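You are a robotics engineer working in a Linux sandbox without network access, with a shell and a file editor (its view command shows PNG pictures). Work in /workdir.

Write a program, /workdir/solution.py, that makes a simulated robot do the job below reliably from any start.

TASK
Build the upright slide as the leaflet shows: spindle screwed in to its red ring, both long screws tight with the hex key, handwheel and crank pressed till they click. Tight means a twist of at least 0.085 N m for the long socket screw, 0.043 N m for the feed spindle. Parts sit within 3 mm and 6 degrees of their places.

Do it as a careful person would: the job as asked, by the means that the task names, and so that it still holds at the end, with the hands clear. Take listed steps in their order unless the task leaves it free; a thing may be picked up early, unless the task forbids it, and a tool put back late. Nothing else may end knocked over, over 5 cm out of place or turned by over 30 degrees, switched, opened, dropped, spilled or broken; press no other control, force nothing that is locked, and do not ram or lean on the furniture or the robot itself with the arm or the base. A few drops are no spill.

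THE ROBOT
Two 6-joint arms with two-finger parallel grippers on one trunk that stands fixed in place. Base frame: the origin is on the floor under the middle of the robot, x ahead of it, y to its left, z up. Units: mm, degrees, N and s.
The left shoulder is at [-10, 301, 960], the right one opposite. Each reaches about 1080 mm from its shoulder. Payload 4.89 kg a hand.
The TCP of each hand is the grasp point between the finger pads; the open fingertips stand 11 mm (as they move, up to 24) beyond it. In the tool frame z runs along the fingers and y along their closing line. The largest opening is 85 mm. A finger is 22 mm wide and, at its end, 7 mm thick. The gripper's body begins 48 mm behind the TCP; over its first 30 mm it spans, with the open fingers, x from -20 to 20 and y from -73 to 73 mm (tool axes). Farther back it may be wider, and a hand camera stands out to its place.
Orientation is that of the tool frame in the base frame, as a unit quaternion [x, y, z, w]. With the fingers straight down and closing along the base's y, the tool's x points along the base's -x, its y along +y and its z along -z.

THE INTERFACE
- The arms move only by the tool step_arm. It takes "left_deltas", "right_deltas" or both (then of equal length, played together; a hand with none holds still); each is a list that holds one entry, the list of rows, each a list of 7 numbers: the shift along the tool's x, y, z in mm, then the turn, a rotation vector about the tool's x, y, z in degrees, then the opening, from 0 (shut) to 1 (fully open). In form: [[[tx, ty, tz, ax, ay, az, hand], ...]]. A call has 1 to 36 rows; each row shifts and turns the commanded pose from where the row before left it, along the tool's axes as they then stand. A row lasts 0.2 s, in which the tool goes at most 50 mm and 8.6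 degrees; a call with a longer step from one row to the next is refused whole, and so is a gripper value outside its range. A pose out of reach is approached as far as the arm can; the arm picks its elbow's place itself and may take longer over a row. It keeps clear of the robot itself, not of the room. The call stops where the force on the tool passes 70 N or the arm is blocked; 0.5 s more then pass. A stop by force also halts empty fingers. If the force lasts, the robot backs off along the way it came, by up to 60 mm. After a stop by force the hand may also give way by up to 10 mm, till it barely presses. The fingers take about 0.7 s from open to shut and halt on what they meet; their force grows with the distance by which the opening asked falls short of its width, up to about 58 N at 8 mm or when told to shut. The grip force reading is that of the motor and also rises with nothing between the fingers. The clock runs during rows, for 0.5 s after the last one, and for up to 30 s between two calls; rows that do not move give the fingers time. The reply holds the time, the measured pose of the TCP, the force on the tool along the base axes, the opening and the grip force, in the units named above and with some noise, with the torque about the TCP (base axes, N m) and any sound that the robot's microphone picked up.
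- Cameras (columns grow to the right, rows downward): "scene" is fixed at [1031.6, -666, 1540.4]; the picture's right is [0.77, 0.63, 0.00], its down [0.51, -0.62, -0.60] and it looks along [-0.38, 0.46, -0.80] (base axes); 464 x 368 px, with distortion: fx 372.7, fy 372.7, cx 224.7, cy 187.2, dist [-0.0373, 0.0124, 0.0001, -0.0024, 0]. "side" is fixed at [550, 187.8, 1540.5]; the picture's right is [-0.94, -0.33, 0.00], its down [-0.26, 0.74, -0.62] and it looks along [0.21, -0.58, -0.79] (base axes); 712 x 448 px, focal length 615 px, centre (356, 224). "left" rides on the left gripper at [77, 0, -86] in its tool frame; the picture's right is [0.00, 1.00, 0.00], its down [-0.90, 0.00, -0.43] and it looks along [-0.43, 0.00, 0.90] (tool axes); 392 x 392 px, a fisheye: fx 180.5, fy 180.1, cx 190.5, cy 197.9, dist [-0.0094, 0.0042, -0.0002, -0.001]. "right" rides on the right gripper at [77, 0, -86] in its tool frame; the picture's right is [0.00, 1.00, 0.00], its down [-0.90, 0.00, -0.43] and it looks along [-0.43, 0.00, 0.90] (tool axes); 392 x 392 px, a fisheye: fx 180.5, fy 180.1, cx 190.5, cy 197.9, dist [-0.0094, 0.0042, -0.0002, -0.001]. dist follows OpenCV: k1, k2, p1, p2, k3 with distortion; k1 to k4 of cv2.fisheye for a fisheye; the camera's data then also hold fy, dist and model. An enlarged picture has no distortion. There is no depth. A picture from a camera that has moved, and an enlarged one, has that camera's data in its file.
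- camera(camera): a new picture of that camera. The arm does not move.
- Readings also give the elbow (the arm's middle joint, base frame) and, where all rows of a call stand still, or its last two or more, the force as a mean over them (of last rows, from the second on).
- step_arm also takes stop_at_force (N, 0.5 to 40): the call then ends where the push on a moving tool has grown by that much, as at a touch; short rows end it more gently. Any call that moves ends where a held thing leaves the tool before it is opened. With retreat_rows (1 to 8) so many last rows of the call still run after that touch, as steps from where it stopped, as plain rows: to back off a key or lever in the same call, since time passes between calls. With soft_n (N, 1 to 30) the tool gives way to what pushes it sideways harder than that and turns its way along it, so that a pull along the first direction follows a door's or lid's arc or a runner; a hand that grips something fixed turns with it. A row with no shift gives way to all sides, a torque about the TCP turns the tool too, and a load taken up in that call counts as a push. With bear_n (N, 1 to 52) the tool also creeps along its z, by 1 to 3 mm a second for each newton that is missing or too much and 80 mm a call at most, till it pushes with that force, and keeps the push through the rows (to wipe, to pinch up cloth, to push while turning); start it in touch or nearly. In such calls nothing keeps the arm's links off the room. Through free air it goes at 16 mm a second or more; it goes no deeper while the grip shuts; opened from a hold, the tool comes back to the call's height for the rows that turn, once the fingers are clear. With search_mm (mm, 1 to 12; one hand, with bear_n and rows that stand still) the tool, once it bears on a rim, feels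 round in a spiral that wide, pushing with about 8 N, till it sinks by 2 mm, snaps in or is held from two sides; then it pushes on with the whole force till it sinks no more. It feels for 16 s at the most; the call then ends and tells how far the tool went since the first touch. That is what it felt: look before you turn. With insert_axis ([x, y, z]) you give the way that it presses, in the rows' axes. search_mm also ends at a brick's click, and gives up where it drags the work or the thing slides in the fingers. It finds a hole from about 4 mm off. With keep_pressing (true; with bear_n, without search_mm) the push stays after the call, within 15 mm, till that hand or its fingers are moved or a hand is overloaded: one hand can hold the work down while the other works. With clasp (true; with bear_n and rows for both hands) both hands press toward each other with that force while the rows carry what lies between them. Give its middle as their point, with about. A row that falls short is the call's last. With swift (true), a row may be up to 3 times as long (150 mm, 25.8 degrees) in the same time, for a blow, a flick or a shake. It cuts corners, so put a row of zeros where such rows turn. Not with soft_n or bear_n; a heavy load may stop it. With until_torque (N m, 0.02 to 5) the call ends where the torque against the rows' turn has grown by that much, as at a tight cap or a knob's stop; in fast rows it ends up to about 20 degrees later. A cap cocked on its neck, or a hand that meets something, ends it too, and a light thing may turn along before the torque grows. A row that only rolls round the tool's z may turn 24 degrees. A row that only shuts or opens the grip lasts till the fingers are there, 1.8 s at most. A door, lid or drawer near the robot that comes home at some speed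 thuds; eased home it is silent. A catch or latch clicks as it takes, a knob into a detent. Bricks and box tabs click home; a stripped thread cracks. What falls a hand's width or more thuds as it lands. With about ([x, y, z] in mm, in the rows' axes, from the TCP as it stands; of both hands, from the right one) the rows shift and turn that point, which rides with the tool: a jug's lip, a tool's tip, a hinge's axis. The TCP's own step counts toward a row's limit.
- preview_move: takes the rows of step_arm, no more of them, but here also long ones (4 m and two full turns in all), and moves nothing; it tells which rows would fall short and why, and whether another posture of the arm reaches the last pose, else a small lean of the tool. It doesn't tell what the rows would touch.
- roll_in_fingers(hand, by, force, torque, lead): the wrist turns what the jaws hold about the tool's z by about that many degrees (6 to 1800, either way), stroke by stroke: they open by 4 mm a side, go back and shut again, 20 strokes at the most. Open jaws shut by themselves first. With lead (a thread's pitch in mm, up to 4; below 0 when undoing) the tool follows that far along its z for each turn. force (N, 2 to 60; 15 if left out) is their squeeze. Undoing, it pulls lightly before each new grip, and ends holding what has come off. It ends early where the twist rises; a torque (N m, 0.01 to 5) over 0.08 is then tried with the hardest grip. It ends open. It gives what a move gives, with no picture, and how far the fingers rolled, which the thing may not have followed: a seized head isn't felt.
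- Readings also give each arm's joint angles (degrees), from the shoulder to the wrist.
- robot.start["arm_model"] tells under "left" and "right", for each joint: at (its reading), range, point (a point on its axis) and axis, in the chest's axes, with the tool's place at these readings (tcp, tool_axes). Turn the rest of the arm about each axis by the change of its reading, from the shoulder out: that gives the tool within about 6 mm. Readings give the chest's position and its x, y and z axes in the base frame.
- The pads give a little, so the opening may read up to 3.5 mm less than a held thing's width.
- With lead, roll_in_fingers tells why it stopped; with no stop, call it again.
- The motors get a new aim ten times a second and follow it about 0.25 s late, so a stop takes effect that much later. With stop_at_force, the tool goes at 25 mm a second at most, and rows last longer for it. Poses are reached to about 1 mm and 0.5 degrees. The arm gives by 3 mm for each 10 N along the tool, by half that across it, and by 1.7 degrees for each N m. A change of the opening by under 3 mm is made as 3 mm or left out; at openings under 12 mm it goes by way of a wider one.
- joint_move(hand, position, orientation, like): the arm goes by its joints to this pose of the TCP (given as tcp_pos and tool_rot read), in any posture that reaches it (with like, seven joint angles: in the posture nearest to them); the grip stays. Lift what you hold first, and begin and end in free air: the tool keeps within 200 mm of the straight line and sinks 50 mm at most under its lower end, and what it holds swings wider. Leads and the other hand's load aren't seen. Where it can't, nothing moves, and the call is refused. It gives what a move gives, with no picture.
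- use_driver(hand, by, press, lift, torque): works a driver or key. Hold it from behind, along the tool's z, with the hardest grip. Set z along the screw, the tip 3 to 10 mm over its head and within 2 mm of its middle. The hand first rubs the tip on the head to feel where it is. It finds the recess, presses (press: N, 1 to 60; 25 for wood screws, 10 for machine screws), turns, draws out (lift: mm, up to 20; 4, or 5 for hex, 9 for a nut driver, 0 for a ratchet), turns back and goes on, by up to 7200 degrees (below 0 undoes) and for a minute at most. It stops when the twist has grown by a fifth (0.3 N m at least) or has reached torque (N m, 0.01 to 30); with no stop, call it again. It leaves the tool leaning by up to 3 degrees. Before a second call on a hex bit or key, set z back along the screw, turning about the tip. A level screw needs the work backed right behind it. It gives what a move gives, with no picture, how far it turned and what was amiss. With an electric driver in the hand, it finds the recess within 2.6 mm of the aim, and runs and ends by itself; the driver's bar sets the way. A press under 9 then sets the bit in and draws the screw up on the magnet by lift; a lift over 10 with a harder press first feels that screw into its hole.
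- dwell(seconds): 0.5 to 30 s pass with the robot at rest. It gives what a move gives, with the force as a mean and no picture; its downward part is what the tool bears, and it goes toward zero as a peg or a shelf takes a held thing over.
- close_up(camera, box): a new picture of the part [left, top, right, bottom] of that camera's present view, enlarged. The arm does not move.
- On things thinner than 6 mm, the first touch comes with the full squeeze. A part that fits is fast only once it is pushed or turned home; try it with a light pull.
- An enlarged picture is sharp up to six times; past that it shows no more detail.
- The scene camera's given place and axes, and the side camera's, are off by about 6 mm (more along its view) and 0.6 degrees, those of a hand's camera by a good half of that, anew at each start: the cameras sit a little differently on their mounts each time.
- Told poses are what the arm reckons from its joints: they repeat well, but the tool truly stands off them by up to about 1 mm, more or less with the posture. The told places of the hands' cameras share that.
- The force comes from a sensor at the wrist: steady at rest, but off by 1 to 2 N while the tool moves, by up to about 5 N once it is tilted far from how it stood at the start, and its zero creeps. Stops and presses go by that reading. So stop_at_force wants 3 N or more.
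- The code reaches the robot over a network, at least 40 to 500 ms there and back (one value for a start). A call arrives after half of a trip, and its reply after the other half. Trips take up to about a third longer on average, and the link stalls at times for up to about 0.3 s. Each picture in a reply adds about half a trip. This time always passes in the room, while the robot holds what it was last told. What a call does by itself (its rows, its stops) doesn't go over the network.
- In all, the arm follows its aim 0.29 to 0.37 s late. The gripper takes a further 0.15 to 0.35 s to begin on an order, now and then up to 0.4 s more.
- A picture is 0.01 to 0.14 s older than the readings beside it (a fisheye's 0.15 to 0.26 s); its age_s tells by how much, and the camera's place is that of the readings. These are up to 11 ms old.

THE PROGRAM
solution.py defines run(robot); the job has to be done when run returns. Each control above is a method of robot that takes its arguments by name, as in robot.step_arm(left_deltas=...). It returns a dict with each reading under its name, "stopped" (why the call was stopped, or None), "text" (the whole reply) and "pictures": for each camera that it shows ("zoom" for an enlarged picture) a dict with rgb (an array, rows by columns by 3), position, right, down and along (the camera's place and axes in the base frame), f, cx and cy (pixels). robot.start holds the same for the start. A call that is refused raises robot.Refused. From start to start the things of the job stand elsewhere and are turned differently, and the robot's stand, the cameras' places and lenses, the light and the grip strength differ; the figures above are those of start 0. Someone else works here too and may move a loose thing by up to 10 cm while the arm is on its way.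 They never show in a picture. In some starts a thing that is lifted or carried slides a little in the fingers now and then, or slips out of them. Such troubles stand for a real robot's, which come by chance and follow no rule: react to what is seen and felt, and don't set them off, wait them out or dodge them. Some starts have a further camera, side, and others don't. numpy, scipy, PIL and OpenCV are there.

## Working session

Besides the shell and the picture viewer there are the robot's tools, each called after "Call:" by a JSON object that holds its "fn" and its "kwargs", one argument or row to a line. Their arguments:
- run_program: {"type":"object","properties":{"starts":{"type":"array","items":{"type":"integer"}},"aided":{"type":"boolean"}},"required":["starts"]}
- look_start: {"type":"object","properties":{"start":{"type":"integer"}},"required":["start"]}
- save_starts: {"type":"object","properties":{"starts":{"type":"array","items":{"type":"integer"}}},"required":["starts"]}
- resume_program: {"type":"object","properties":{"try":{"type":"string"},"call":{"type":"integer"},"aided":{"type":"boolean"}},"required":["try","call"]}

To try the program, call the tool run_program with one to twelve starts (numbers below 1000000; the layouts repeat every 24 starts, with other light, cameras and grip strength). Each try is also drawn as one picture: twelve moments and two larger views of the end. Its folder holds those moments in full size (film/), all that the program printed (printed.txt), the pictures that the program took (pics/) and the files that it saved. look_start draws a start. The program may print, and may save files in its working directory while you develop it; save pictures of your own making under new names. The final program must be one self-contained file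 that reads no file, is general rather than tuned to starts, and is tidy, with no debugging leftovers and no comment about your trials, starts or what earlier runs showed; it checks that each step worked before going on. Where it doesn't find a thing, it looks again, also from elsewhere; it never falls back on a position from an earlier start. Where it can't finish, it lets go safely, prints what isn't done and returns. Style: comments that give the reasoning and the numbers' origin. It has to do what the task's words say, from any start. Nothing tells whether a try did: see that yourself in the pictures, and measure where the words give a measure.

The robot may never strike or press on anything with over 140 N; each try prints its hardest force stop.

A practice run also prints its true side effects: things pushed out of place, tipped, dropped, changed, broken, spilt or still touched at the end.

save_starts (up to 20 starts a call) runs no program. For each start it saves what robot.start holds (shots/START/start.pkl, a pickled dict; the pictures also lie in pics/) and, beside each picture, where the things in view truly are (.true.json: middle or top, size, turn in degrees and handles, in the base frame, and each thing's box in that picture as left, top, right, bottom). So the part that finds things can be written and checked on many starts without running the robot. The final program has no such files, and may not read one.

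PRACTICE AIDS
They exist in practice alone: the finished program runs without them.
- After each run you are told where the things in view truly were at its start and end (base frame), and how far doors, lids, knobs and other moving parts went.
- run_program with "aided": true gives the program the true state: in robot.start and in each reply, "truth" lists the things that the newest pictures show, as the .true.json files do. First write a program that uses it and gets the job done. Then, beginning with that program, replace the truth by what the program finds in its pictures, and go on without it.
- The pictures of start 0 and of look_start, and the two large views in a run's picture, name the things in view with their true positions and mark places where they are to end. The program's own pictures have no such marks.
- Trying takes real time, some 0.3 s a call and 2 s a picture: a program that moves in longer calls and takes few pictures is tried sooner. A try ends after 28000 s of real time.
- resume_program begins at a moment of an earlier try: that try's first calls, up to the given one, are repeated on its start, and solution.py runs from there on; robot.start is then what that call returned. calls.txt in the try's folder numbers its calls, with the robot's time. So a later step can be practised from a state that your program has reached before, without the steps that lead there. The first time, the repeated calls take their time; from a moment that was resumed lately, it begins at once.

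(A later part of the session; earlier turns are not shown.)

Call:
{"fn": "run_program", "kwargs": {
  "starts": [144,146,148,149,150,151,152,155,156,157,162,163],
  "aided": true
}}

```text
start 144: the program ran to its end; ended at 1272 s after 602 calls; force stops 0; side effects: none; picture: runs/040_start144/film.png
truly, at the start (base frame, mm): slide foot middle [836.0, -300.0, 751.0], turned 58.0 degrees; guide column middle [685.0, -190.0, 794.0], turned -90.0 degrees; red buffer ring middle [665.0, -272.0, 744.0], turned 32.0 degrees; guide column middle [730.0, -190.0, 794.0], turned -90.0 degrees; red buffer ring middle [836.0, -531.0, 744.0], turned -68.0 degrees; slide table middle [633.0, -77.0, 761.0], turned -90.0 degrees; thrust ring middle [671.0, -317.0, 743.0], turned 68.0 degrees; head plate middle [703.0, -364.0, 748.0], turned -175.0 degrees; graduated collar middle [652.0, -508.0, 746.0], turned -6.0 degrees; long socket screw middle [684.0, -122.0, 806.0], turned -90.0 degrees; long socket screw middle [720.0, -122.0, 806.0], turned -90.0 degrees; feed spindle middle [775.0, -190.0, 786.0], turned -90.0 degrees; slide handwheel middle [710.0, -440.0, 748.0], turned 87.0 degrees; crank handle middle [613.0, -183.0, 746.0], turned 57.0 degrees; stepped shaft middle [680.0, -10.0, 774.0], turned -90.0 degrees; short shaft middle [715.0, -10.0, 767.0], turned -90.0 degrees
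truly, at the end (base frame, mm): slide foot middle [836.0, -301.0, 751.0], turned 57.0 degrees; guide column middle [849.0, -281.0, 802.0], turned 135.0 degrees; red buffer ring middle [823.0, -321.0, 766.0], turned 1.0 degrees; guide column middle [823.0, -321.0, 802.0], turned -93.0 degrees; red buffer ring middle [849.0, -281.0, 766.0], turned -49.0 degrees; slide table middle [833.0, -299.0, 791.0], turned -123.0 degrees; thrust ring middle [836.0, -301.0, 848.0], turned 36.0 degrees; head plate middle [836.0, -301.0, 856.0], turned 57.0 degrees; graduated collar middle [836.0, -301.0, 870.0], turned 22.0 degrees; long socket screw middle [849.0, -281.0, 808.0], turned 33.0 degrees; long socket screw middle [823.0, -321.0, 808.0], turned 29.0 degrees; feed spindle middle [836.0, -301.0, 844.0], turned -167.0 degrees; slide handwheel middle [836.0, -301.0, 885.0], turned -123.0 degrees; crank handle middle [826.0, -317.0, 903.0], turned -167.0 degrees; blue hex key middle [776.0, -122.0, 797.0], turned -90.0 degrees; leaflet middle [1089.0, -281.0, 873.0], turned -89.0 degrees
  setback: the head plate is not where it was
The upright slide is built.

start 146: the program ran to its end; ended at 1604 s after 642 calls; force stops 0; side effects: none; picture: runs/040_start146/film.png
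truly, at the start (base frame, mm): slide foot middle [798.0, -270.0, 751.0], turned -83.0 degrees; guide column middle [735.0, -140.0, 794.0], turned -90.0 degrees; red buffer ring middle [710.0, -214.0, 744.0], turned 98.0 degrees; guide column middle [780.0, -140.0, 794.0], turned -90.0 degrees; red buffer ring middle [713.0, -21.0, 744.0], turned 145.0 degrees; slide table middle [769.0, -398.0, 761.0], turned 8.0 degrees; thrust ring middle [998.0, -238.0, 743.0], turned 171.0 degrees; head plate middle [793.0, -503.0, 748.0], turned 45.0 degrees; graduated collar middle [936.0, -263.0, 746.0], turned -53.0 degrees; long socket screw middle [734.0, -72.0, 806.0], turned -90.0 degrees; long socket screw middle [770.0, -72.0, 806.0], turned -90.0 degrees; feed spindle middle [825.0, -140.0, 786.0], turned -90.0 degrees; slide handwheel middle [917.0, -397.0, 748.0], turned 75.0 degrees; crank handle middle [711.0, -266.0, 746.0], turned 143.0 degrees; stepped shaft middle [730.0, 40.0, 774.0], turned -90.0 degrees; blue hex key middle [826.0, -72.0, 797.0], turned -90.0 degrees
truly, at the end (base frame, mm): slide foot middle [797.0, -270.0, 751.0], turned -82.0 degrees; guide column middle [794.0, -246.0, 802.0], turned 124.0 degrees; red buffer ring middle [794.0, -246.0, 766.0], turned -46.0 degrees; guide column middle [800.0, -294.0, 802.0], turned -97.0 degrees; red buffer ring middle [800.0, -294.0, 766.0], turned 17.0 degrees; slide table middle [793.0, -271.0, 791.0], turned -82.0 degrees; thrust ring middle [797.0, -270.0, 848.0], turned 90.0 degrees; head plate middle [797.0, -270.0, 856.0], turned 97.0 degrees; graduated collar middle [797.0, -270.0, 870.0], turned 46.0 degrees; long socket screw middle [794.0, -247.0, 808.0], turned 11.0 degrees; long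 socket screw middle [801.0, -294.0, 808.0], turned 44.0 degrees; feed spindle middle [797.0, -270.0, 844.0], turned 172.0 degrees; slide handwheel middle [797.0, -270.0, 885.0], turned -82.0 degrees; crank handle middle [800.0, -289.0, 903.0], turned 53.0 degrees; blue hex key middle [826.0, -72.0, 797.0], turned -90.0 degrees; leaflet middle [1128.0, -204.0, 873.0], turned -92.0 degrees
  setback: the fingers did not close on the table
  setback: the table is not where it was
The upright slide is built.

start 148: the program crashed; ended at 1221 s after 562 calls; force stops 0; side effects: none; picture: runs/040_start148/film.png
truly, at the start (base frame, mm): slide foot middle [871.0, -299.0, 751.0], turned 28.0 degrees; guide column middle [735.0, -90.0, 794.0], turned -90.0 degrees; red buffer ring middle [980.0, 3.0, 744.0], turned 46.0 degrees; guide column middle [780.0, -90.0, 794.0], turned -90.0 degrees; red buffer ring middle [720.0, 30.0, 744.0], turned -52.0 degrees; slide table middle [715.0, -280.0, 761.0], turned 147.0 degrees; thrust ring middle [767.0, 25.0, 743.0], turned 10.0 degrees; head plate middle [736.0, -396.0, 748.0], turned 21.0 degrees; graduated collar middle [900.0, -130.0, 746.0], turned 130.0 degrees; long socket screw middle [734.0, -22.0, 806.0], turned -90.0 degrees; long socket screw middle [770.0, -22.0, 806.0], turned -90.0 degrees; feed spindle middle [825.0, -90.0, 786.0], turned -90.0 degrees; slide handwheel middle [903.0, -448.0, 748.0], turned -51.0 degrees; crank handle middle [761.0, -186.0, 746.0], turned 118.0 degrees; stepped shaft middle [730.0, 90.0, 774.0], turned -90.0 degrees; blue hex key middle [826.0, -22.0, 797.0], turned -90.0 degrees
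truly, at the end (base frame, mm): slide foot middle [871.0, -299.0, 751.0], turned 28.0 degrees; guide column middle [892.0, -288.0, 802.0], turned 117.0 degrees; red buffer ring middle [892.0, -288.0, 766.0], turned 77.0 degrees; guide column middle [850.0, -310.0, 802.0], turned -73.0 degrees; red buffer ring middle [849.0, -310.0, 766.0], turned -168.0 degrees; slide table middle [869.0, -296.0, 791.0], turned -152.0 degrees; thrust ring middle [870.0, -299.0, 848.0], turned -52.0 degrees; head plate middle [871.0, -299.0, 856.0], turned 27.0 degrees; graduated collar middle [900.0, -130.0, 746.0], turned 130.0 degrees; long socket screw middle [892.0, -288.0, 808.0], turned 114.0 degrees; long socket screw middle [850.0, -310.0, 814.0], turned -125.0 degrees; feed spindle middle [871.0, -299.0, 844.0], turned -167.0 degrees; slide handwheel middle [903.0, -448.0, 748.0], turned -51.0 degrees; crank handle middle [761.0, -186.0, 746.0], turned 118.0 degrees; blue hex key middle [1052.0, -550.0, 748.0], turned -172.0 degrees; leaflet middle [1129.0, -284.0, 873.0], turned -103.0 degrees
truly, parts that move: door turns from 0 (shut) to 100 (open) degrees: 0 at the start, 0 to 0 on the way, 0 at the end
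  setback: the buffer ring left the fingers
  setback: the key left the fingers
  setback: the key is not where it was
  setback: the key is not where it was
  setback: the key is not where it was
  setback: the key is not where it was
  setback: the key is not where it was
Traceback (most recent call last):
  File "solution.py", line 2192, in run
    try: _run(_Robot(robot))
         ~~~~^^^^^^^^^^^^^^^
  File "solution.py", line 2100, in run
    job.give_up()
    ~~~~~~~~~~~^^
  File "solution.py", line 2046, in give_up
    if hand is None or self.attempt(self.clear_hands):
                       ~~~~~~~~~~~~^^^^^^^^^^^^^^^^^^
  File "solution.py", line 2167, in new
    try: r = old(s, *a, **k)
             ~~~^^^^^^^^^^^^
  File "solution.py", line 2084, in attempt
    step()
    ~~~~^^
  File "solution.py", line 2039, in clear_hands
    self.return_key()
    ~~~~~~~~~~~~~~~^^
  File "solution.py", line 1745, in return_key
    key, home = self.key, self.bench.holes["key"][0]
                ^^^^^^^^
  File "solution.py", line 1319, in key
    return self.named("key")[0]
           ~~~~~~~~~~~~~~~~~^^^
IndexError: list index out of range

start 149: the program ran to its end; ended at 1464 s after 634 calls; force stops 0; side effects: none; picture: runs/040_start149/film.png
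truly, at the start (base frame, mm): slide foot middle [794.0, -253.0, 751.0], turned 115.0 degrees; guide column middle [685.0, -140.0, 794.0], turned -90.0 degrees; red buffer ring middle [810.0, -459.0, 744.0], turned 175.0 degrees; guide column middle [730.0, -140.0, 794.0], turned -90.0 degrees; red buffer ring middle [620.0, -124.0, 744.0], turned 29.0 degrees; slide table middle [668.0, -273.0, 761.0], turned 82.0 degrees; thrust ring middle [954.0, -94.0, 743.0], turned -54.0 degrees; head plate middle [835.0, -380.0, 748.0], turned -70.0 degrees; graduated collar middle [902.0, -313.0, 746.0], turned -165.0 degrees; long socket screw middle [684.0, -72.0, 806.0], turned -90.0 degrees; long socket screw middle [720.0, -72.0, 806.0], turned -90.0 degrees; feed spindle middle [775.0, -140.0, 786.0], turned -90.0 degrees; slide handwheel middle [706.0, -402.0, 748.0], turned -31.0 degrees; crank handle middle [737.0, -13.0, 746.0], turned -87.0 degrees; stepped shaft middle [680.0, 40.0, 774.0], turned -90.0 degrees; short shaft middle [715.0, 40.0, 767.0], turned -90.0 degrees
truly, at the end (base frame, mm): slide foot middle [793.0, -253.0, 751.0], turned 115.0 degrees; guide column middle [784.0, -230.0, 802.0], turned 134.0 degrees; red buffer ring middle [804.0, -274.0, 766.0], turned 165.0 degrees; guide column middle [803.0, -274.0, 802.0], turned -90.0 degrees; red buffer ring middle [783.0, -231.0, 766.0], turned -133.0 degrees; slide table middle [790.0, -254.0, 791.0], turned -66.0 degrees; head plate middle [794.0, -252.0, 856.0], turned 114.0 degrees; graduated collar middle [794.0, -252.0, 870.0], turned 114.0 degrees; long socket screw middle [783.0, -231.0, 808.0], turned 25.0 degrees; long socket screw middle [803.0, -274.0, 808.0], turned 24.0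 degrees; feed spindle middle [793.0, -252.0, 844.0], turned 159.0 degrees; slide handwheel middle [793.0, -252.0, 885.0], turned -66.0 degrees; crank handle middle [801.0, -269.0, 903.0], turned -154.0 degrees; blue hex key middle [776.0, -72.0, 797.0], turned -90.0 degrees; leaflet middle [1088.0, -356.0, 873.0], turned -83.0 degrees; black shaft middle [750.0, 40.0, 777.0], turned -90.0 degrees
  setback: the fingers did not close on the buffer ring
  setback: the buffer ring is not where it was
The upright slide is built.

start 150: the program ran to its end; ended at 1507 s after 728 calls; force stops 0; side effects: none; picture: runs/040_start150/film.png
truly, at the start (base frame, mm): slide foot middle [894.0, -271.0, 751.0], turned 86.0 degrees; guide column middle [735.0, -140.0, 794.0], turned -90.0 degrees; red buffer ring middle [796.0, -5.0, 744.0], turned 137.0 degrees; guide column middle [780.0, -140.0, 794.0], turned -90.0 degrees; red buffer ring middle [906.0, 1.0, 744.0], turned 69.0 degrees; slide table middle [741.0, -231.0, 761.0], turned -107.0 degrees; thrust ring middle [974.0, -203.0, 743.0], turned -149.0 degrees; head plate middle [832.0, -470.0, 748.0], turned -91.0 degrees; graduated collar middle [799.0, -558.0, 746.0], turned -52.0 degrees; long socket screw middle [734.0, -72.0, 806.0], turned -90.0 degrees; long socket screw middle [770.0, -72.0, 806.0], turned -90.0 degrees; feed spindle middle [825.0, -140.0, 786.0], turned -90.0 degrees; slide handwheel middle [729.0, -412.0, 748.0], turned 97.0 degrees; crank handle middle [770.0, -306.0, 746.0], turned -50.0 degrees; stepped shaft middle [730.0, 40.0, 774.0], turned -90.0 degrees; gear spacer middle [720.0, 140.0, 744.0], turned -90.0 degrees
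truly, at the end (base frame, mm): slide foot middle [870.0, -257.0, 751.0], turned 87.0 degrees; guide column middle [871.0, -233.0, 802.0], turned -129.0 degrees; red buffer ring middle [868.0, -281.0, 766.0], turned 158.0 degrees; guide column middle [869.0, -281.0, 802.0], turned -90.0 degrees; red buffer ring middle [871.0, -232.0, 766.0], turned -51.0 degrees; slide table middle [866.0, -257.0, 791.0], turned -93.0 degrees; thrust ring middle [870.0, -257.0, 848.0], turned -136.0 degrees; head plate middle [870.0, -257.0, 856.0], turned -93.0 degrees; graduated collar middle [870.0, -257.0, 870.0], turned -45.0 degrees; long socket screw middle [871.0, -233.0, 808.0], turned 72.0 degrees; long socket screw middle [868.0, -281.0, 808.0], turned 25.0 degrees; feed spindle middle [870.0, -257.0, 844.0], turned -3.0 degrees; slide handwheel middle [870.0, -257.0, 885.0], turned -92.0 degrees; crank handle middle [869.0, -276.0, 903.0], turned 43.0 degrees; blue hex key middle [825.0, -70.0, 797.0], turned -90.0 degrees; leaflet middle [1112.0, -328.0, 873.0], turned -87.0 degrees
truly, parts that move: door turns from 0 (shut) to 100 (open) degrees: 0 at the start, 0 to 0 on the way, 0 at the end
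  setback: the fingers did not close on the buffer ring
  setback: the buffer ring is not where it was
  setback: the spindle left the fingers
  setback: the collar left the fingers
  setback: the collar is not where it was
The upright slide is built.

start 151: the program ran to its end; ended at 1297 s after 643 calls; force stops 0; side effects: none; picture: runs/040_start151/film.png
truly, at the start (base frame, mm): slide foot middle [896.0, -283.0, 751.0], turned -31.0 degrees; guide column middle [735.0, -140.0, 794.0], turned -90.0 degrees; red buffer ring middle [694.0, -2.0, 744.0], turned -48.0 degrees; guide column middle [780.0, -140.0, 794.0], turned -90.0 degrees; red buffer ring middle [699.0, -333.0, 744.0], turned 178.0 degrees; slide table middle [749.0, -265.0, 761.0], turned -13.0 degrees; thrust ring middle [973.0, -112.0, 743.0], turned 58.0 degrees; head plate middle [720.0, -468.0, 748.0], turned -30.0 degrees; graduated collar middle [931.0, -427.0, 746.0], turned -14.0 degrees; long socket screw middle [734.0, -72.0, 806.0], turned -90.0 degrees; long socket screw middle [770.0, -72.0, 806.0], turned -90.0 degrees; feed spindle middle [825.0, -140.0, 786.0], turned -90.0 degrees; slide handwheel middle [848.0, -433.0, 748.0], turned -118.0 degrees; crank handle middle [742.0, -207.0, 746.0], turned 58.0 degrees; stepped shaft middle [730.0, 40.0, 774.0], turned -90.0 degrees; short shaft middle [765.0, 40.0, 767.0], turned -90.0 degrees
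truly, at the end (base frame, mm): slide foot middle [869.0, -307.0, 751.0], turned -31.0 degrees; guide column middle [848.0, -295.0, 802.0], turned 122.0 degrees; red buffer ring middle [889.0, -320.0, 766.0], turned -86.0 degrees; guide column middle [889.0, -319.0, 802.0], turned -88.0 degrees; red buffer ring middle [848.0, -295.0, 766.0], turned -177.0 degrees; slide table middle [867.0, -311.0, 791.0], turned -31.0 degrees; thrust ring middle [869.0, -307.0, 848.0], turned 25.0 degrees; head plate middle [869.0, -307.0, 856.0], turned -30.0 degrees; graduated collar middle [869.0, -307.0, 870.0], turned -166.0 degrees; long socket screw middle [849.0, -294.0, 808.0], turned 60.0 degrees; long socket screw middle [890.0, -319.0, 808.0], turned 28.0 degrees; feed spindle middle [869.0, -307.0, 844.0], turned -15.0 degrees; slide handwheel middle [869.0, -307.0, 885.0], turned -30.0 degrees; crank handle middle [885.0, -317.0, 903.0], turned 91.0 degrees; blue hex key middle [827.0, -74.0, 797.0], turned -90.0 degrees; leaflet middle [1142.0, -243.0, 873.0], turned -92.0 degrees
  setback: the fingers did not close on the collar
  setback: the collar is not where it was
The upright slide is built.

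start 152: the program ran to its end; ended at 392 s after 191 calls; force stops 0; side effects: none; picture: runs/040_start152/film.png
truly, at the start (base frame, mm): slide foot middle [784.0, -338.0, 751.0], turned 5.0 degrees; guide column middle [785.0, -90.0, 794.0], turned -90.0 degrees; red buffer ring middle [913.0, -390.0, 744.0], turned -161.0 degrees; guide column middle [830.0, -90.0, 794.0], turned -90.0 degrees; red buffer ring middle [977.0, 44.0, 744.0], turned 112.0 degrees; slide table middle [995.0, -193.0, 761.0], turned -101.0 degrees; thrust ring middle [917.0, -442.0, 743.0], turned 60.0 degrees; head plate middle [789.0, -213.0, 748.0], turned -145.0 degrees; graduated collar middle [919.0, -328.0, 746.0], turned -165.0 degrees; long socket screw middle [784.0, -22.0, 806.0], turned -90.0 degrees; long socket screw middle [820.0, -22.0, 806.0], turned -90.0 degrees; feed spindle middle [875.0, -90.0, 786.0], turned -90.0 degrees; slide handwheel middle [891.0, -215.0, 748.0], turned 179.0 degrees; crank handle middle [742.0, 36.0, 746.0], turned -22.0 degrees; stepped shaft middle [780.0, 90.0, 774.0], turned -90.0 degrees; short shaft middle [815.0, 90.0, 767.0], turned -90.0 degrees
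truly, at the end (base frame, mm): slide foot middle [784.0, -338.0, 751.0], turned 5.0 degrees; guide column middle [760.0, -341.0, 802.0], turned 131.0 degrees; red buffer ring middle [760.0, -340.0, 766.0], turned 62.0 degrees; guide column middle [808.0, -336.0, 802.0], turned -70.0 degrees; red buffer ring middle [1036.0, 72.0, 744.0], turned 157.0 degrees; slide table middle [995.0, -193.0, 761.0], turned -101.0 degrees; thrust ring middle [917.0, -442.0, 743.0], turned 60.0 degrees; head plate middle [789.0, -213.0, 748.0], turned -145.0 degrees; graduated collar middle [919.0, -328.0, 746.0], turned -165.0 degrees; long socket screw middle [784.0, -22.0, 806.0], turned -90.0 degrees; long socket screw middle [820.0, -22.0, 806.0], turned -90.0 degrees; feed spindle middle [875.0, -90.0, 786.0], turned -90.0 degrees; slide handwheel middle [891.0, -215.0, 748.0], turned 179.0 degrees; crank handle middle [742.0, 36.0, 746.0], turned -22.0 degrees; blue hex key middle [876.0, -22.0, 797.0], turned -90.0 degrees; red cross screwdriver middle [999.0, 140.0, 797.0], turned -90.0 degrees
truly, parts that move: door turns from 0 (shut) to 100 (open) degrees: 0 at the start, 0 to 0 on the way, 0 at the end
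  setback: the fingers did not close on the buffer ring
  setback: the buffer ring is not where it was
  setback: the buffer ring is out of reach
  setback: the buffer ring is out of reach
  setback: the buffer ring is out of reach
  setback: the buffer ring is out of reach
  setback: the buffer ring is out of reach
  setback: the buffer ring is out of reach
Not done: fitting a buffer ring; fitting the table; starting the spindle; screwing the spindle in; fitting the thrust ring; fitting the head plate; putting a screw in; putting a screw in; tightening a screw; tightening a screw; putting the key back; fitting the collar; fitting the handwheel; pressing the handwheel home; fitting the crank; pressing the crank home; clearing the hands

start 155: the program ran to its end; ended at 1531 s after 658 calls; force stops 0; side effects: none; picture: runs/040_start155/film.png
truly, at the start (base frame, mm): slide foot middle [917.0, -218.0, 751.0], turned 55.0 degrees; guide column middle [785.0, -90.0, 794.0], turned -90.0 degrees; red buffer ring middle [753.0, 53.0, 744.0], turned 22.0 degrees; guide column middle [830.0, -90.0, 794.0], turned -90.0 degrees; red buffer ring middle [1049.0, -228.0, 744.0], turned -178.0 degrees; slide table middle [796.0, -204.0, 761.0], turned 172.0 degrees; thrust ring middle [731.0, -266.0, 743.0], turned -74.0 degrees; head plate middle [799.0, -354.0, 748.0], turned 102.0 degrees; graduated collar middle [1045.0, -169.0, 746.0], turned 116.0 degrees; long socket screw middle [784.0, -22.0, 806.0], turned -90.0 degrees; long socket screw middle [820.0, -22.0, 806.0], turned -90.0 degrees; feed spindle middle [875.0, -90.0, 786.0], turned -90.0 degrees; slide handwheel middle [937.0, -400.0, 748.0], turned 4.0 degrees; crank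 handle middle [733.0, -142.0, 746.0], turned 34.0 degrees; stepped shaft middle [780.0, 90.0, 774.0], turned -90.0 degrees; gear spacer middle [770.0, 190.0, 744.0], turned -90.0 degrees
truly, at the end (base frame, mm): slide foot middle [872.0, -282.0, 751.0], turned 26.0 degrees; guide column middle [893.0, -271.0, 802.0], turned -135.0 degrees; red buffer ring middle [850.0, -292.0, 766.0], turned -29.0 degrees; guide column middle [850.0, -292.0, 802.0], turned -64.0 degrees; red buffer ring middle [893.0, -271.0, 766.0], turned -131.0 degrees; slide table middle [870.0, -277.0, 791.0], turned -153.0 degrees; thrust ring middle [871.0, -281.0, 848.0], turned -34.0 degrees; head plate middle [871.0, -281.0, 856.0], turned -154.0 degrees; graduated collar middle [771.0, -256.0, 746.0], turned 116.0 degrees; long socket screw middle [893.0, -271.0, 811.0], turned -39.0 degrees; long socket screw middle [850.0, -293.0, 814.0], turned 174.0 degrees; feed spindle middle [871.0, -281.0, 844.0], turned 177.0 degrees; slide handwheel middle [937.0, -400.0, 748.0], turned 4.0 degrees; crank handle middle [733.0, -142.0, 746.0], turned 34.0 degrees; leaflet middle [1184.0, -252.0, 873.0], turned -90.0 degrees
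truly, parts that move: door turns from 0 (shut) to 100 (open) degrees: 0 at the start, 0 to 0 on the way, 0 at the end
  setback: the table has turned in the fingers
  setback: the key left the fingers
  setback: the key is not where it was
  setback: the key is not where it was
  setback: the key is not where it was
  setback: the key is not where it was
  setback: no place from which to look
  setback: no place from which to look
  setback: no place from which to look
  setback: no place from which to look
  setback: no place from which to look
  setback: no place from which to look
  setback: no place from which to look
Not done: tightening a screw; tightening a screw; putting the key back; fitting the collar; fitting the handwheel; pressing the handwheel home; fitting the crank; pressing the crank home; clearing the hands

start 156: the program ran to its end; ended at 1869 s after 748 calls; force stops 0; side effects: none; picture: runs/040_start156/film.png
truly, at the start (base frame, mm): slide foot middle [885.0, -204.0, 751.0], turned -16.0 degrees; guide column middle [785.0, -90.0, 794.0], turned -90.0 degrees; red buffer ring middle [751.0, -159.0, 744.0], turned -91.0 degrees; guide column middle [830.0, -90.0, 794.0], turned -90.0 degrees; red buffer ring middle [969.0, 8.0, 744.0], turned -30.0 degrees; slide table middle [767.0, -228.0, 761.0], turned -115.0 degrees; thrust ring middle [919.0, 44.0, 743.0], turned 65.0 degrees; head plate middle [930.0, -460.0, 748.0], turned 9.0 degrees; graduated collar middle [868.0, -305.0, 746.0], turned 37.0 degrees; long socket screw middle [784.0, -22.0, 806.0], turned -90.0 degrees; long socket screw middle [820.0, -22.0, 806.0], turned -90.0 degrees; feed spindle middle [875.0, -90.0, 786.0], turned -90.0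 degrees; slide handwheel middle [943.0, -339.0, 748.0], turned 8.0 degrees; crank handle middle [761.0, 33.0, 746.0], turned 0.0 degrees; stepped shaft middle [780.0, 90.0, 774.0], turned -90.0 degrees; gear spacer middle [770.0, 190.0, 744.0], turned -90.0 degrees
truly, at the end (base frame, mm): slide foot middle [795.0, -354.0, 751.0], turned -16.0 degrees; guide column middle [772.0, -348.0, 802.0], turned 39.0 degrees; red buffer ring middle [818.0, -360.0, 766.0], turned -36.0 degrees; guide column middle [818.0, -361.0, 802.0], turned -73.0 degrees; red buffer ring middle [772.0, -347.0, 766.0], turned 100.0 degrees; slide table middle [794.0, -358.0, 791.0], turned -16.0 degrees; thrust ring middle [795.0, -354.0, 848.0], turned 66.0 degrees; head plate middle [795.0, -354.0, 856.0], turned -16.0 degrees; graduated collar middle [795.0, -354.0, 870.0], turned -52.0 degrees; long socket screw middle [772.0, -348.0, 808.0], turned 38.0 degrees; long socket screw middle [818.0, -361.0, 808.0], turned 57.0 degrees; feed spindle middle [795.0, -354.0, 844.0], turned -32.0 degrees; slide handwheel middle [795.0, -354.0, 885.0], turned -17.0 degrees; crank handle middle [813.0, -360.0, 903.0], turned 47.0 degrees; blue hex key middle [876.0, -24.0, 797.0], turned -90.0 degrees; leaflet middle [1174.0, -235.0, 873.0], turned -104.0 degrees
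truly, parts that move: door turns from 0 (shut) to 100 (open) degrees: 0 at the start, 0 to 0 on the way, 0 at the end
  setback: the fingers met something above the head plate
  setback: the head plate is not where it was
The upright slide is built.

start 157: the program ran to its end; ended at 1233 s after 589 calls; force stops 0; side effects: none; picture: runs/040_start157/film.png
truly, at the start (base frame, mm): slide foot middle [866.0, -309.0, 751.0], turned 159.0 degrees; guide column middle [685.0, -140.0, 794.0], turned -90.0 degrees; red buffer ring middle [723.0, -286.0, 744.0], turned 7.0 degrees; guide column middle [730.0, -140.0, 794.0], turned -90.0 degrees; red buffer ring middle [869.0, -22.0, 744.0], turned 78.0 degrees; slide table middle [870.0, -194.0, 761.0], turned -133.0 degrees; thrust ring middle [734.0, -242.0, 743.0], turned 67.0 degrees; head plate middle [676.0, -437.0, 748.0], turned 168.0 degrees; graduated collar middle [663.0, -229.0, 746.0], turned 73.0 degrees; long socket screw middle [684.0, -72.0, 806.0], turned -90.0 degrees; long socket screw middle [720.0, -72.0, 806.0], turned -90.0 degrees; feed spindle middle [775.0, -140.0, 786.0], turned -90.0 degrees; slide handwheel middle [780.0, -438.0, 748.0], turned -65.0 degrees; crank handle middle [912.0, -108.0, 746.0], turned -98.0 degrees; stepped shaft middle [680.0, 40.0, 774.0], turned -90.0 degrees; blue hex key middle [776.0, -72.0, 797.0], turned -90.0 degrees
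truly, at the end (base frame, mm): slide foot middle [866.0, -309.0, 751.0], turned 159.0 degrees; guide column middle [843.0, -300.0, 802.0], turned 131.0 degrees; red buffer ring middle [843.0, -300.0, 766.0], turned -32.0 degrees; guide column middle [888.0, -318.0, 802.0], turned -94.0 degrees; red buffer ring middle [888.0, -318.0, 766.0], turned 121.0 degrees; slide table middle [864.0, -313.0, 791.0], turned -22.0 degrees; thrust ring middle [865.0, -309.0, 848.0], turned 99.0 degrees; head plate middle [866.0, -309.0, 856.0], turned 159.0 degrees; graduated collar middle [866.0, -309.0, 870.0], turned 67.0 degrees; long socket screw middle [843.0, -300.0, 808.0], turned 55.0 degrees; long socket screw middle [888.0, -317.0, 808.0], turned 17.0 degrees; feed spindle middle [865.0, -309.0, 844.0], turned 158.0 degrees; slide handwheel middle [865.0, -309.0, 885.0], turned -20.0 degrees; crank handle middle [883.0, -315.0, 903.0], turned 86.0 degrees; leaflet middle [1082.0, -334.0, 873.0], turned -94.0 degrees; blue hex key middle [775.0, -72.0, 797.0], turned -90.0 degrees
  setback: the collar left the fingers
The upright slide is built.

start 162: the program ran to its end; ended at 1546 s after 712 calls; force stops 0; side effects: none; picture: runs/040_start162/film.png
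truly, at the start (base frame, mm): slide foot middle [896.0, -283.0, 751.0], turned 96.0 degrees; guide column middle [785.0, -90.0, 794.0], turned -90.0 degrees; red buffer ring middle [817.0, -367.0, 744.0], turned 91.0 degrees; guide column middle [830.0, -90.0, 794.0], turned -90.0 degrees; red buffer ring middle [799.0, -149.0, 744.0], turned -138.0 degrees; slide table middle [1015.0, 37.0, 761.0], turned 124.0 degrees; thrust ring middle [968.0, -403.0, 743.0], turned -77.0 degrees; head plate middle [814.0, -510.0, 748.0], turned -13.0 degrees; graduated collar middle [948.0, -139.0, 746.0], turned 147.0 degrees; long socket screw middle [784.0, -22.0, 806.0], turned -90.0 degrees; long socket screw middle [820.0, -22.0, 806.0], turned -90.0 degrees; feed spindle middle [875.0, -90.0, 786.0], turned -90.0 degrees; slide handwheel middle [744.0, -276.0, 748.0], turned -131.0 degrees; crank handle middle [1027.0, -126.0, 746.0], turned 146.0 degrees; stepped shaft middle [780.0, 90.0, 774.0], turned -90.0 degrees; gear spacer middle [770.0, 190.0, 744.0], turned -90.0 degrees
truly, at the end (base frame, mm): slide foot middle [895.0, -283.0, 751.0], turned 96.0 degrees; guide column middle [892.0, -259.0, 802.0], turned -161.0 degrees; red buffer ring middle [892.0, -259.0, 766.0], turned 58.0 degrees; guide column middle [898.0, -307.0, 802.0], turned -83.0 degrees; red buffer ring middle [897.0, -307.0, 766.0], turned -128.0 degrees; slide table middle [891.0, -284.0, 791.0], turned -83.0 degrees; thrust ring middle [895.0, -283.0, 848.0], turned -55.0 degrees; head plate middle [895.0, -283.0, 856.0], turned -84.0 degrees; graduated collar middle [895.0, -283.0, 870.0], turned 4.0 degrees; long socket screw middle [892.0, -259.0, 808.0], turned 2.0 degrees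; long socket screw middle [898.0, -307.0, 808.0], turned 21.0 degrees; feed spindle middle [895.0, -283.0, 844.0], turned -52.0 degrees; slide handwheel middle [895.0, -283.0, 885.0], turned -82.0 degrees; crank handle middle [897.0, -302.0, 903.0], turned 53.0 degrees; blue hex key middle [875.0, -22.0, 797.0], turned -90.0 degrees; leaflet middle [1189.0, -210.0, 873.0], turned -82.0 degrees
The upright slide is built.

start 163: the program ran to its end; ended at 1455 s after 711 calls; force stops 0; side effects: none; picture: runs/040_start163/film.png
truly, at the start (base frame, mm): slide foot middle [832.0, -381.0, 751.0], turned 0.0 degrees; guide column middle [685.0, -90.0, 794.0], turned -90.0 degrees; red buffer ring middle [642.0, -165.0, 744.0], turned -9.0 degrees; guide column middle [730.0, -90.0, 794.0], turned -90.0 degrees; red buffer ring middle [687.0, -154.0, 744.0], turned 167.0 degrees; slide table middle [741.0, -224.0, 761.0], turned -70.0 degrees; thrust ring middle [676.0, -253.0, 743.0], turned 173.0 degrees; head plate middle [759.0, -501.0, 748.0], turned 121.0 degrees; graduated collar middle [807.0, -286.0, 746.0], turned 157.0 degrees; long socket screw middle [684.0, -22.0, 806.0], turned -90.0 degrees; long socket screw middle [720.0, -22.0, 806.0], turned -90.0 degrees; feed spindle middle [775.0, -90.0, 786.0], turned -90.0 degrees; slide handwheel middle [907.0, -192.0, 748.0], turned -30.0 degrees; crank handle middle [871.0, 34.0, 746.0], turned -159.0 degrees; stepped shaft middle [680.0, 90.0, 774.0], turned -90.0 degrees; short shaft middle [715.0, 90.0, 767.0], turned -90.0 degrees
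truly, at the end (base frame, mm): slide foot middle [832.0, -380.0, 751.0], turned 0.0 degrees; guide column middle [808.0, -380.0, 802.0], turned 124.0 degrees; red buffer ring middle [856.0, -380.0, 766.0], turned -15.0 degrees; guide column middle [855.0, -381.0, 802.0], turned -90.0 degrees; red buffer ring middle [807.0, -380.0, 766.0], turned 97.0 degrees; slide table middle [832.0, -384.0, 791.0], turned -1.0 degrees; thrust ring middle [831.0, -380.0, 848.0], turned -158.0 degrees; head plate middle [832.0, -380.0, 856.0], turned -1.0 degrees; graduated collar middle [832.0, -381.0, 870.0], turned 156.0 degrees; long socket screw middle [808.0, -380.0, 808.0], turned 36.0 degrees; long socket screw middle [856.0, -381.0, 808.0], turned 34.0 degrees; feed spindle middle [832.0, -380.0, 844.0], turned -165.0 degrees; slide handwheel middle [832.0, -381.0, 885.0], turned 0.0 degrees; crank handle middle [851.0, -381.0, 903.0], turned 46.0 degrees; leaflet middle [1091.0, -204.0, 873.0], turned -86.0 degrees; blue hex key middle [776.0, -22.0, 797.0], turned -90.0 degrees
truly, parts that move: door turns from 0 (shut) to 100 (open) degrees: 0 at the start, 0 to 0 on the way, 0 at the end
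  setback: the fingers did not close on the head plate
  setback: the head plate is not where it was
The upright slide is built.
```

```bash
cd /workdir; for s in 148 155; do echo "== $s"; n=$(grep -n "key left" runs/040_start$s/log.txt | head -1 | cut -d: -f1); sed -n "$((n-22)),$((n+6))p" runs/040_start$s/log.txt | cut -c1-215; done
```

```text
== 148
[ 973.8|424]     step_arm {'stop_at_force': 4, 'soft_n': 1.5} [892.4, -287.4, 981.0] F [0.2, 0.1, 0.1] T [-0.04, 0.14, 0.03] w 68.0 stopped in row 13 (right hand): the force on the tool changed by as mu
[ 977.6|425]     step_arm {'about': [0.37301921644376534, -0.0973263106302511, 110.57096759737203], 'bear_n': 6, 'soft_n': 2, 'until_torque': 0.105} [892.9, -288.2, 980.1] F [-0.9, -0.5, 4.9] T [-0.02, 0.15, 0.01] w
[ 978.8|427]   match65 seat key q0.82 [-0.03] [ 892.84 -287.43  878.36] truth blue hex key [0.38 0.02 0.24] tilt 0
[ 978.8|427] measure_hold (True, '[  0.37  -0.1  110.54] z[-0.01  0.   -1.  ] yaw 90') cpu 0.1
[ 982.6|428]   settle [0.34 0.04 0.07] 0.55
[ 984.2|429]     step_arm {'stop_at_force': 4, 'soft_n': 1.5} [892.5, -288.1, 986.3] F [0.2, -0.5, 0.1] T [0.04, 0.16, 0.02] w 68.0 stopped in row 5 (right hand): the force on the tool changed by as muc
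[ 988.0|430]     step_arm {'about': [0.3730192164439359, -0.0973263106302511, 110.54126030781845], 'bear_n': 6, 'soft_n': 2, 'until_torque': 0.105} [892.6, -288.6, 985.4] F [-0.3, 0.5, 5.1] T [-0.04, 0.09, 0.03] w 6
[ 989.2|432]   match66 seat key q0.84 [6.23] [ 891.98 -287.52  876.44] truth blue hex key [-0.11  0.11  0.17] tilt 0
[ 989.2|432] measure_hold (True, '[  0.38  -0.05 116.77] z[-0.01  0.   -1.  ] yaw 90') cpu 0.1
[ 990.7|434]   match67 seat key q0.84 [0.] [ 892.21 -287.89  886.24] truth blue hex key [ 0.67  0.5  -0.63] tilt 0
[ 990.7|434] measure_hold (True, '[  0.38  -0.05 116.77] z[-0.01  0.   -1.  ] yaw 90') cpu 0.1
[ 996.7|436]   settle [-0.76  0.22 -3.87] 0.42 [ 0.34  0.22 -0.07] 0.42
[1000.0|437]     step_arm {'stop_at_force': 4, 'soft_n': 1.5} [891.9, -288.6, 985.8] F [0.6, -0.2, 0.7] T [0.12, 0.01, 0.02] w 68.0 stopped in row 13 (right hand): the force on the tool changed by as mu
[1003.8|438]     step_arm {'about': [0.3810759826543517, -0.049134252166254555, 116.77119390622101], 'bear_n': 6, 'soft_n': 2, 'until_torque': 0.105} [892.9, -289.3, 984.8] F [-0.3, 0.1, 4.7] T [0.02, 0.14, 0.01] w 
[1005.0|440]   match68 seat key q0.84 [-0.02] [ 892.03 -287.8   876.06] truth blue hex key [-0.28  0.63 -0.45] tilt 1
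[1005.0|440] measure_hold (True, '[  0.38  -0.05 116.75] z[-0.01  0.   -1.  ] yaw 90') cpu 0.2
[1010.7|442]   settle [0.12 0.44 0.11] 0.69 [-0.28 -0.36  0.31] 0.27
[1013.2|443]     step_arm {'stop_at_force': 4, 'soft_n': 1.5} [891.7, -287.6, 985.0] F [0.8, -0.3, 0.1] T [0.02, 0.18, 0.04] w 68.0 stopped in row 9 (right hand): the force on the tool changed by as muc
[1016.9|444]     step_arm {'about': [0.3810759826543517, -0.04913425216636824, 116.75036825324912], 'bear_n': 6, 'soft_n': 2, 'until_torque': 0.105} [891.6, -288.9, 984.2] F [0.2, 0.1, 4.6] T [0.05, 0.13, 0.04] w 68
[1018.2|446]   match69 seat key q0.82 [-0.02] [ 892.08 -287.93  874.87] truth blue hex key [ 0.19  0.52 -0.27] tilt 0
[1018.2|446] measure_hold (True, '[  0.38  -0.05 116.73] z[-0.01  0.   -1.  ] yaw 90') cpu 0.1
[1020.9|447]     step_arm {} [891.9, -288.1, 991.6] F [1.1, 0.0, -0.4] T [0.02, 0.15, 0.01] w 0.0 stopped in row 6 (right hand): the held thing left the tool; the comma heard: thud
[1020.9|447] ##   setback: the key left the fingers
[1024.4|449] look tilt 0 dist 160 f 540 cpu 0.2
[1024.4|449]   match70 inspect key q0.30 [ 0.61 -1.85  7.33] [ 892.61 -288.21  867.75] 
[1024.4|449] ##   setback: the key is not where it was
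[1029.6|452] look tilt 0 dist 320 f 291 cpu 0.2
[1032.2|454] look tilt 0 dist 320 f 395 cpu 0.2
[1036.0|456] look tilt 0 dist 320 f 417 cpu 0.2
== 155
[1278.5|523]     step_arm {'stop_at_force': 4, 'soft_n': 1.5} [893.2, -270.2, 984.8] F [0.6, 0.9, 0.3] T [-0.15, 0.0, 0.01] w 68.0 stopped in row 7 (right hand): the force on the tool changed by as muc
[1282.5|524]     step_arm {'about': [-0.6420855969471972, -0.00403483619538747, 110.89051255666152], 'bear_n': 6, 'soft_n': 2, 'until_torque': 0.105} [892.6, -270.2, 983.1] F [0.2, 1.3, 6.0] T [-0.09, -0.03, 0.0] w 
[1283.9|526]   match73 seat key q0.89 [-0.02] [ 893.08 -269.24  879.25] truth blue hex key [-0.16 -2.1   1.36] tilt 0
[1283.9|526] measure_hold (True, '[ -0.64  -0.   110.87] z[ 0.  0. -1.] yaw 90') cpu 0.1
[1290.1|528]   settle [-0.68 -1.21  0.08] 1.48 [0.17 0.14 0.4 ] 0.27
[1292.4|529]     step_arm {'stop_at_force': 4, 'soft_n': 1.5} [892.8, -269.9, 984.4] F [0.2, 0.5, -0.6] T [-0.07, -0.04, 0.01] w 68.0 stopped in row 8 (right hand): the force on the tool changed by as muc
[1296.9|530]     step_arm {'about': [-0.6420855969471404, -0.004034836195273783, 110.86737284651633], 'bear_n': 6, 'soft_n': 2, 'until_torque': 0.105} [893.5, -269.0, 980.0] F [-0.7, 0.9, 6.8] T [-0.16, 0.02, 0.02] 
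[1298.4|532]   match74 seat key q0.90 [0.01] [ 893.32 -268.69  876.73] truth blue hex key [ 0.25 -2.15  0.88] tilt 0
[1298.4|532] measure_hold (True, '[ -0.64  -0.   110.88] z[ 0.  0. -1.] yaw 90') cpu 0.1
[1304.6|534]   settle [-0.74 -1.69  0.51] 0.76 [-0.04 -0.03 -0.28] 0.37
[1306.7|535]     step_arm {'stop_at_force': 4, 'soft_n': 1.5} [892.9, -269.8, 983.9] F [0.3, 1.1, -0.3] T [-0.16, 0.03, 0.02] w 68.0 stopped in row 7 (right hand): the force on the tool changed by as muc
[1310.7|536]     step_arm {'about': [-0.6420855969469699, -0.004034836195160096, 110.87777625821354], 'bear_n': 6, 'soft_n': 2, 'until_torque': 0.105} [892.3, -269.2, 979.5] F [-1.3, 0.2, 5.6] T [-0.2, 0.19, 0.02] w
[1312.1|538]   match75 seat key q0.84 [-0.05] [ 894.81 -268.87  876.3 ] truth blue hex key [-0.45 -1.77  1.32] tilt 1
[1312.1|538] measure_hold (True, '[ -0.64  -0.   110.83] z[ 0.  0. -1.] yaw 90') cpu 0.1
[1320.3|541]   settle [-1.59 -1.27  0.14] 1.47 [-0.31 -0.46 -0.14] 0.49 [-0.11 -0.36 -0.14] 0.49
[1321.9|542]     step_arm {'stop_at_force': 4, 'soft_n': 1.5} [892.7, -270.1, 987.6] F [0.5, 1.0, -0.6] T [-0.15, 0.01, -0.01] w 68.0 stopped in row 4 (right hand): the force on the tool changed by as muc
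[1325.8|543]     step_arm {'about': [-0.642085596946913, -0.004034836195273783, 110.82892529248386], 'bear_n': 6, 'soft_n': 2, 'until_torque': 0.105} [892.5, -269.8, 983.2] F [-0.1, 1.4, 4.3] T [-0.24, 0.19, 0.01] w
[1327.2|545]   match76 seat key q0.84 [4.41] [ 893.69 -269.04  875.07] truth blue hex key [-0.14 -1.59  1.54] tilt 0
[1327.2|545] measure_hold (True, '[ -0.71  -0.01 115.24] z[ 0.  0. -1.] yaw 90') cpu 0.1
[1329.2|547]   match77 seat key q0.79 [-0.01] [ 892.62 -269.12  883.67] truth blue hex key [-0.06 -1.5   1.93] tilt 0
[1329.2|547] measure_hold (True, '[ -0.71  -0.01 115.23] z[ 0.  0. -1.] yaw 90') cpu 0.1
[1332.2|548]     step_arm {} [891.9, -270.8, 1003.5] F [-0.1, 1.2, 2.6] T [-0.18, -0.04, 0.0] w 0.0 stopped in row 5 (right hand): the held thing left the tool; the comma
[1332.2|548] ##   setback: the key left the fingers
[1334.9|550] look tilt 0 dist 158 f 515 cpu 0.2
[1334.9|550]   match78 inspect key q0.57 [-12.39   3.62   1.93] [ 892.38 -270.02  865.66] truth blue hex key [-11.09  -8.32   3.07] tilt 17
[1334.9|550] ##   setback: the key is not where it was
[1340.6|553] look tilt 0 dist 320 f 296 cpu 0.2
[1343.8|555] look tilt 0 dist 320 f 396 cpu 0.2
[1347.5|557] look tilt 8 dist 319 f 391 cpu 0.2
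```

```bash
cd /workdir; for s in 148 150 155 157; do grep -h "left the tool\|turned in the\| pick (\|left the fingers" runs/040_start$s/log.txt | cut -c1-150 | awk '/left the tool/{print prev; print} /## .*(turned|left)/{print} /pick \(/{prev=$0}'; done; grep -h "match.*ring\|## \|relocate\|survey\|pick" runs/040_start152/log.txt | cut -c1-170 | tail -32 | head -22
```

```text
[ 328.6|173] ##   setback: the buffer ring left the fingers
[1020.9|447] ##   setback: the key left the fingers
[ 496.8|271] ##   setback: the spindle left the fingers
[1276.8|598] ##   setback: the collar left the fingers
[ 511.2|242] ##   setback: the table has turned in the fingers
[1332.2|548] ##   setback: the key left the fingers
[1077.2|505] ##   setback: the collar left the fingers
[ 132.1| 62] pick ('column', '[784.8  -90.36 849.27] z[ 0. -0. -1.] yaw 140', 28, 'w', 14.1, 'hold', '[  0.07  -0.   104.75] z[-0. -0. -1.] yaw 50') cpu 0.0
[ 176.4| 87] pick ('column', '[830.18 -90.56 849.27] z[-0. -0. -1.] yaw -20', 28, 'w', 13.3, 'hold', '[ -0.06  -0.   102.85] z[ 0.  0. -1.] yaw -110') cpu 0.0
[ 210.5|108]   match14 find_again buffer ring q1.00 [ 0.22 -0.21] [977.25  42.67 741.15] truth red buffer ring [-0.25  1.33 -1.05] tilt 0
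[ 232.3|117] pick RAISED the fingers did not close on the buffer ring
[ 232.3|117] relocate RAISED the fingers did not close on the buffer ring
[ 232.3|117] ##   setback: the fingers did not close on the buffer ring
[ 241.7|121]   match15 find_again buffer ring q0.14 [ 1.16 -0.84] [978.41  41.83 741.15] 
[ 241.7|121]   match16 find_again buffer ring q0.18 [  7.54 -27.58] [984.79  15.09 741.15] 
[ 241.7|121] ##   setback: the buffer ring is not where it was
[ 283.9|148] survey [('table', [994.0, -194.0, 762.0]), ('handwheel', [890.0, -216.0, 749.0]), ('head plate', [788.0, -213.0, 749.0]), ('collar', [919.0, -329.0, 747.0]),
[ 289.2|151]   match17 find_again buffer ring q0.98 [0.32 0.52] [ 912.73 -390.6   741.15] truth red buffer ring [ 0.27  0.6  -1.05] tilt 0
[ 305.2|160] pick ('buffer ring', '[ 912.73 -390.6   765.08] z[-0.  0. -1.] yaw 120', 38, 'w', 23.7, 'hold', '[-0.01  0.   24.05] z[-0. -0. -1.] yaw 120') cpu 0.0
[ 316.0|167]   match20 hold buffer ring q0.94 [-0.02  0.08 -1.32  0.16  0.02] [ 760.49 -340.8   871.53] truth red buffer ring [-0.4   0.76 -1.42] tilt 0
[ 346.4|180]   match21 find_again buffer ring q0.99 [ 0.37 -0.27] [1036.21   71.29  741.15] truth red buffer ring [-0.21  0.71 -1.05] tilt 0
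[ 346.4|180] relocate RAISED the buffer ring is out of reach
[ 346.4|180] ##   setback: the buffer ring is out of reach
[ 354.0|182]   match22 find_again buffer ring q0.99 [-0.02 -0.02] [1036.19   71.27  741.15] truth red buffer ring [-0.19  0.73 -1.05] tilt 0
[ 354.0|182] relocate RAISED the buffer ring is out of reach
[ 354.0|182] ##   setback: the buffer ring is out of reach
[ 361.6|184]   match23 find_again buffer ring q0.99 [ 0.02 -0.05] [1036.22   71.22  741.15] truth red buffer ring [-0.22  0.78 -1.05] tilt 0
[ 361.6|184] relocate RAISED the buffer ring is out of reach
[ 361.6|184] ##   setback: the buffer ring is out of reach
```

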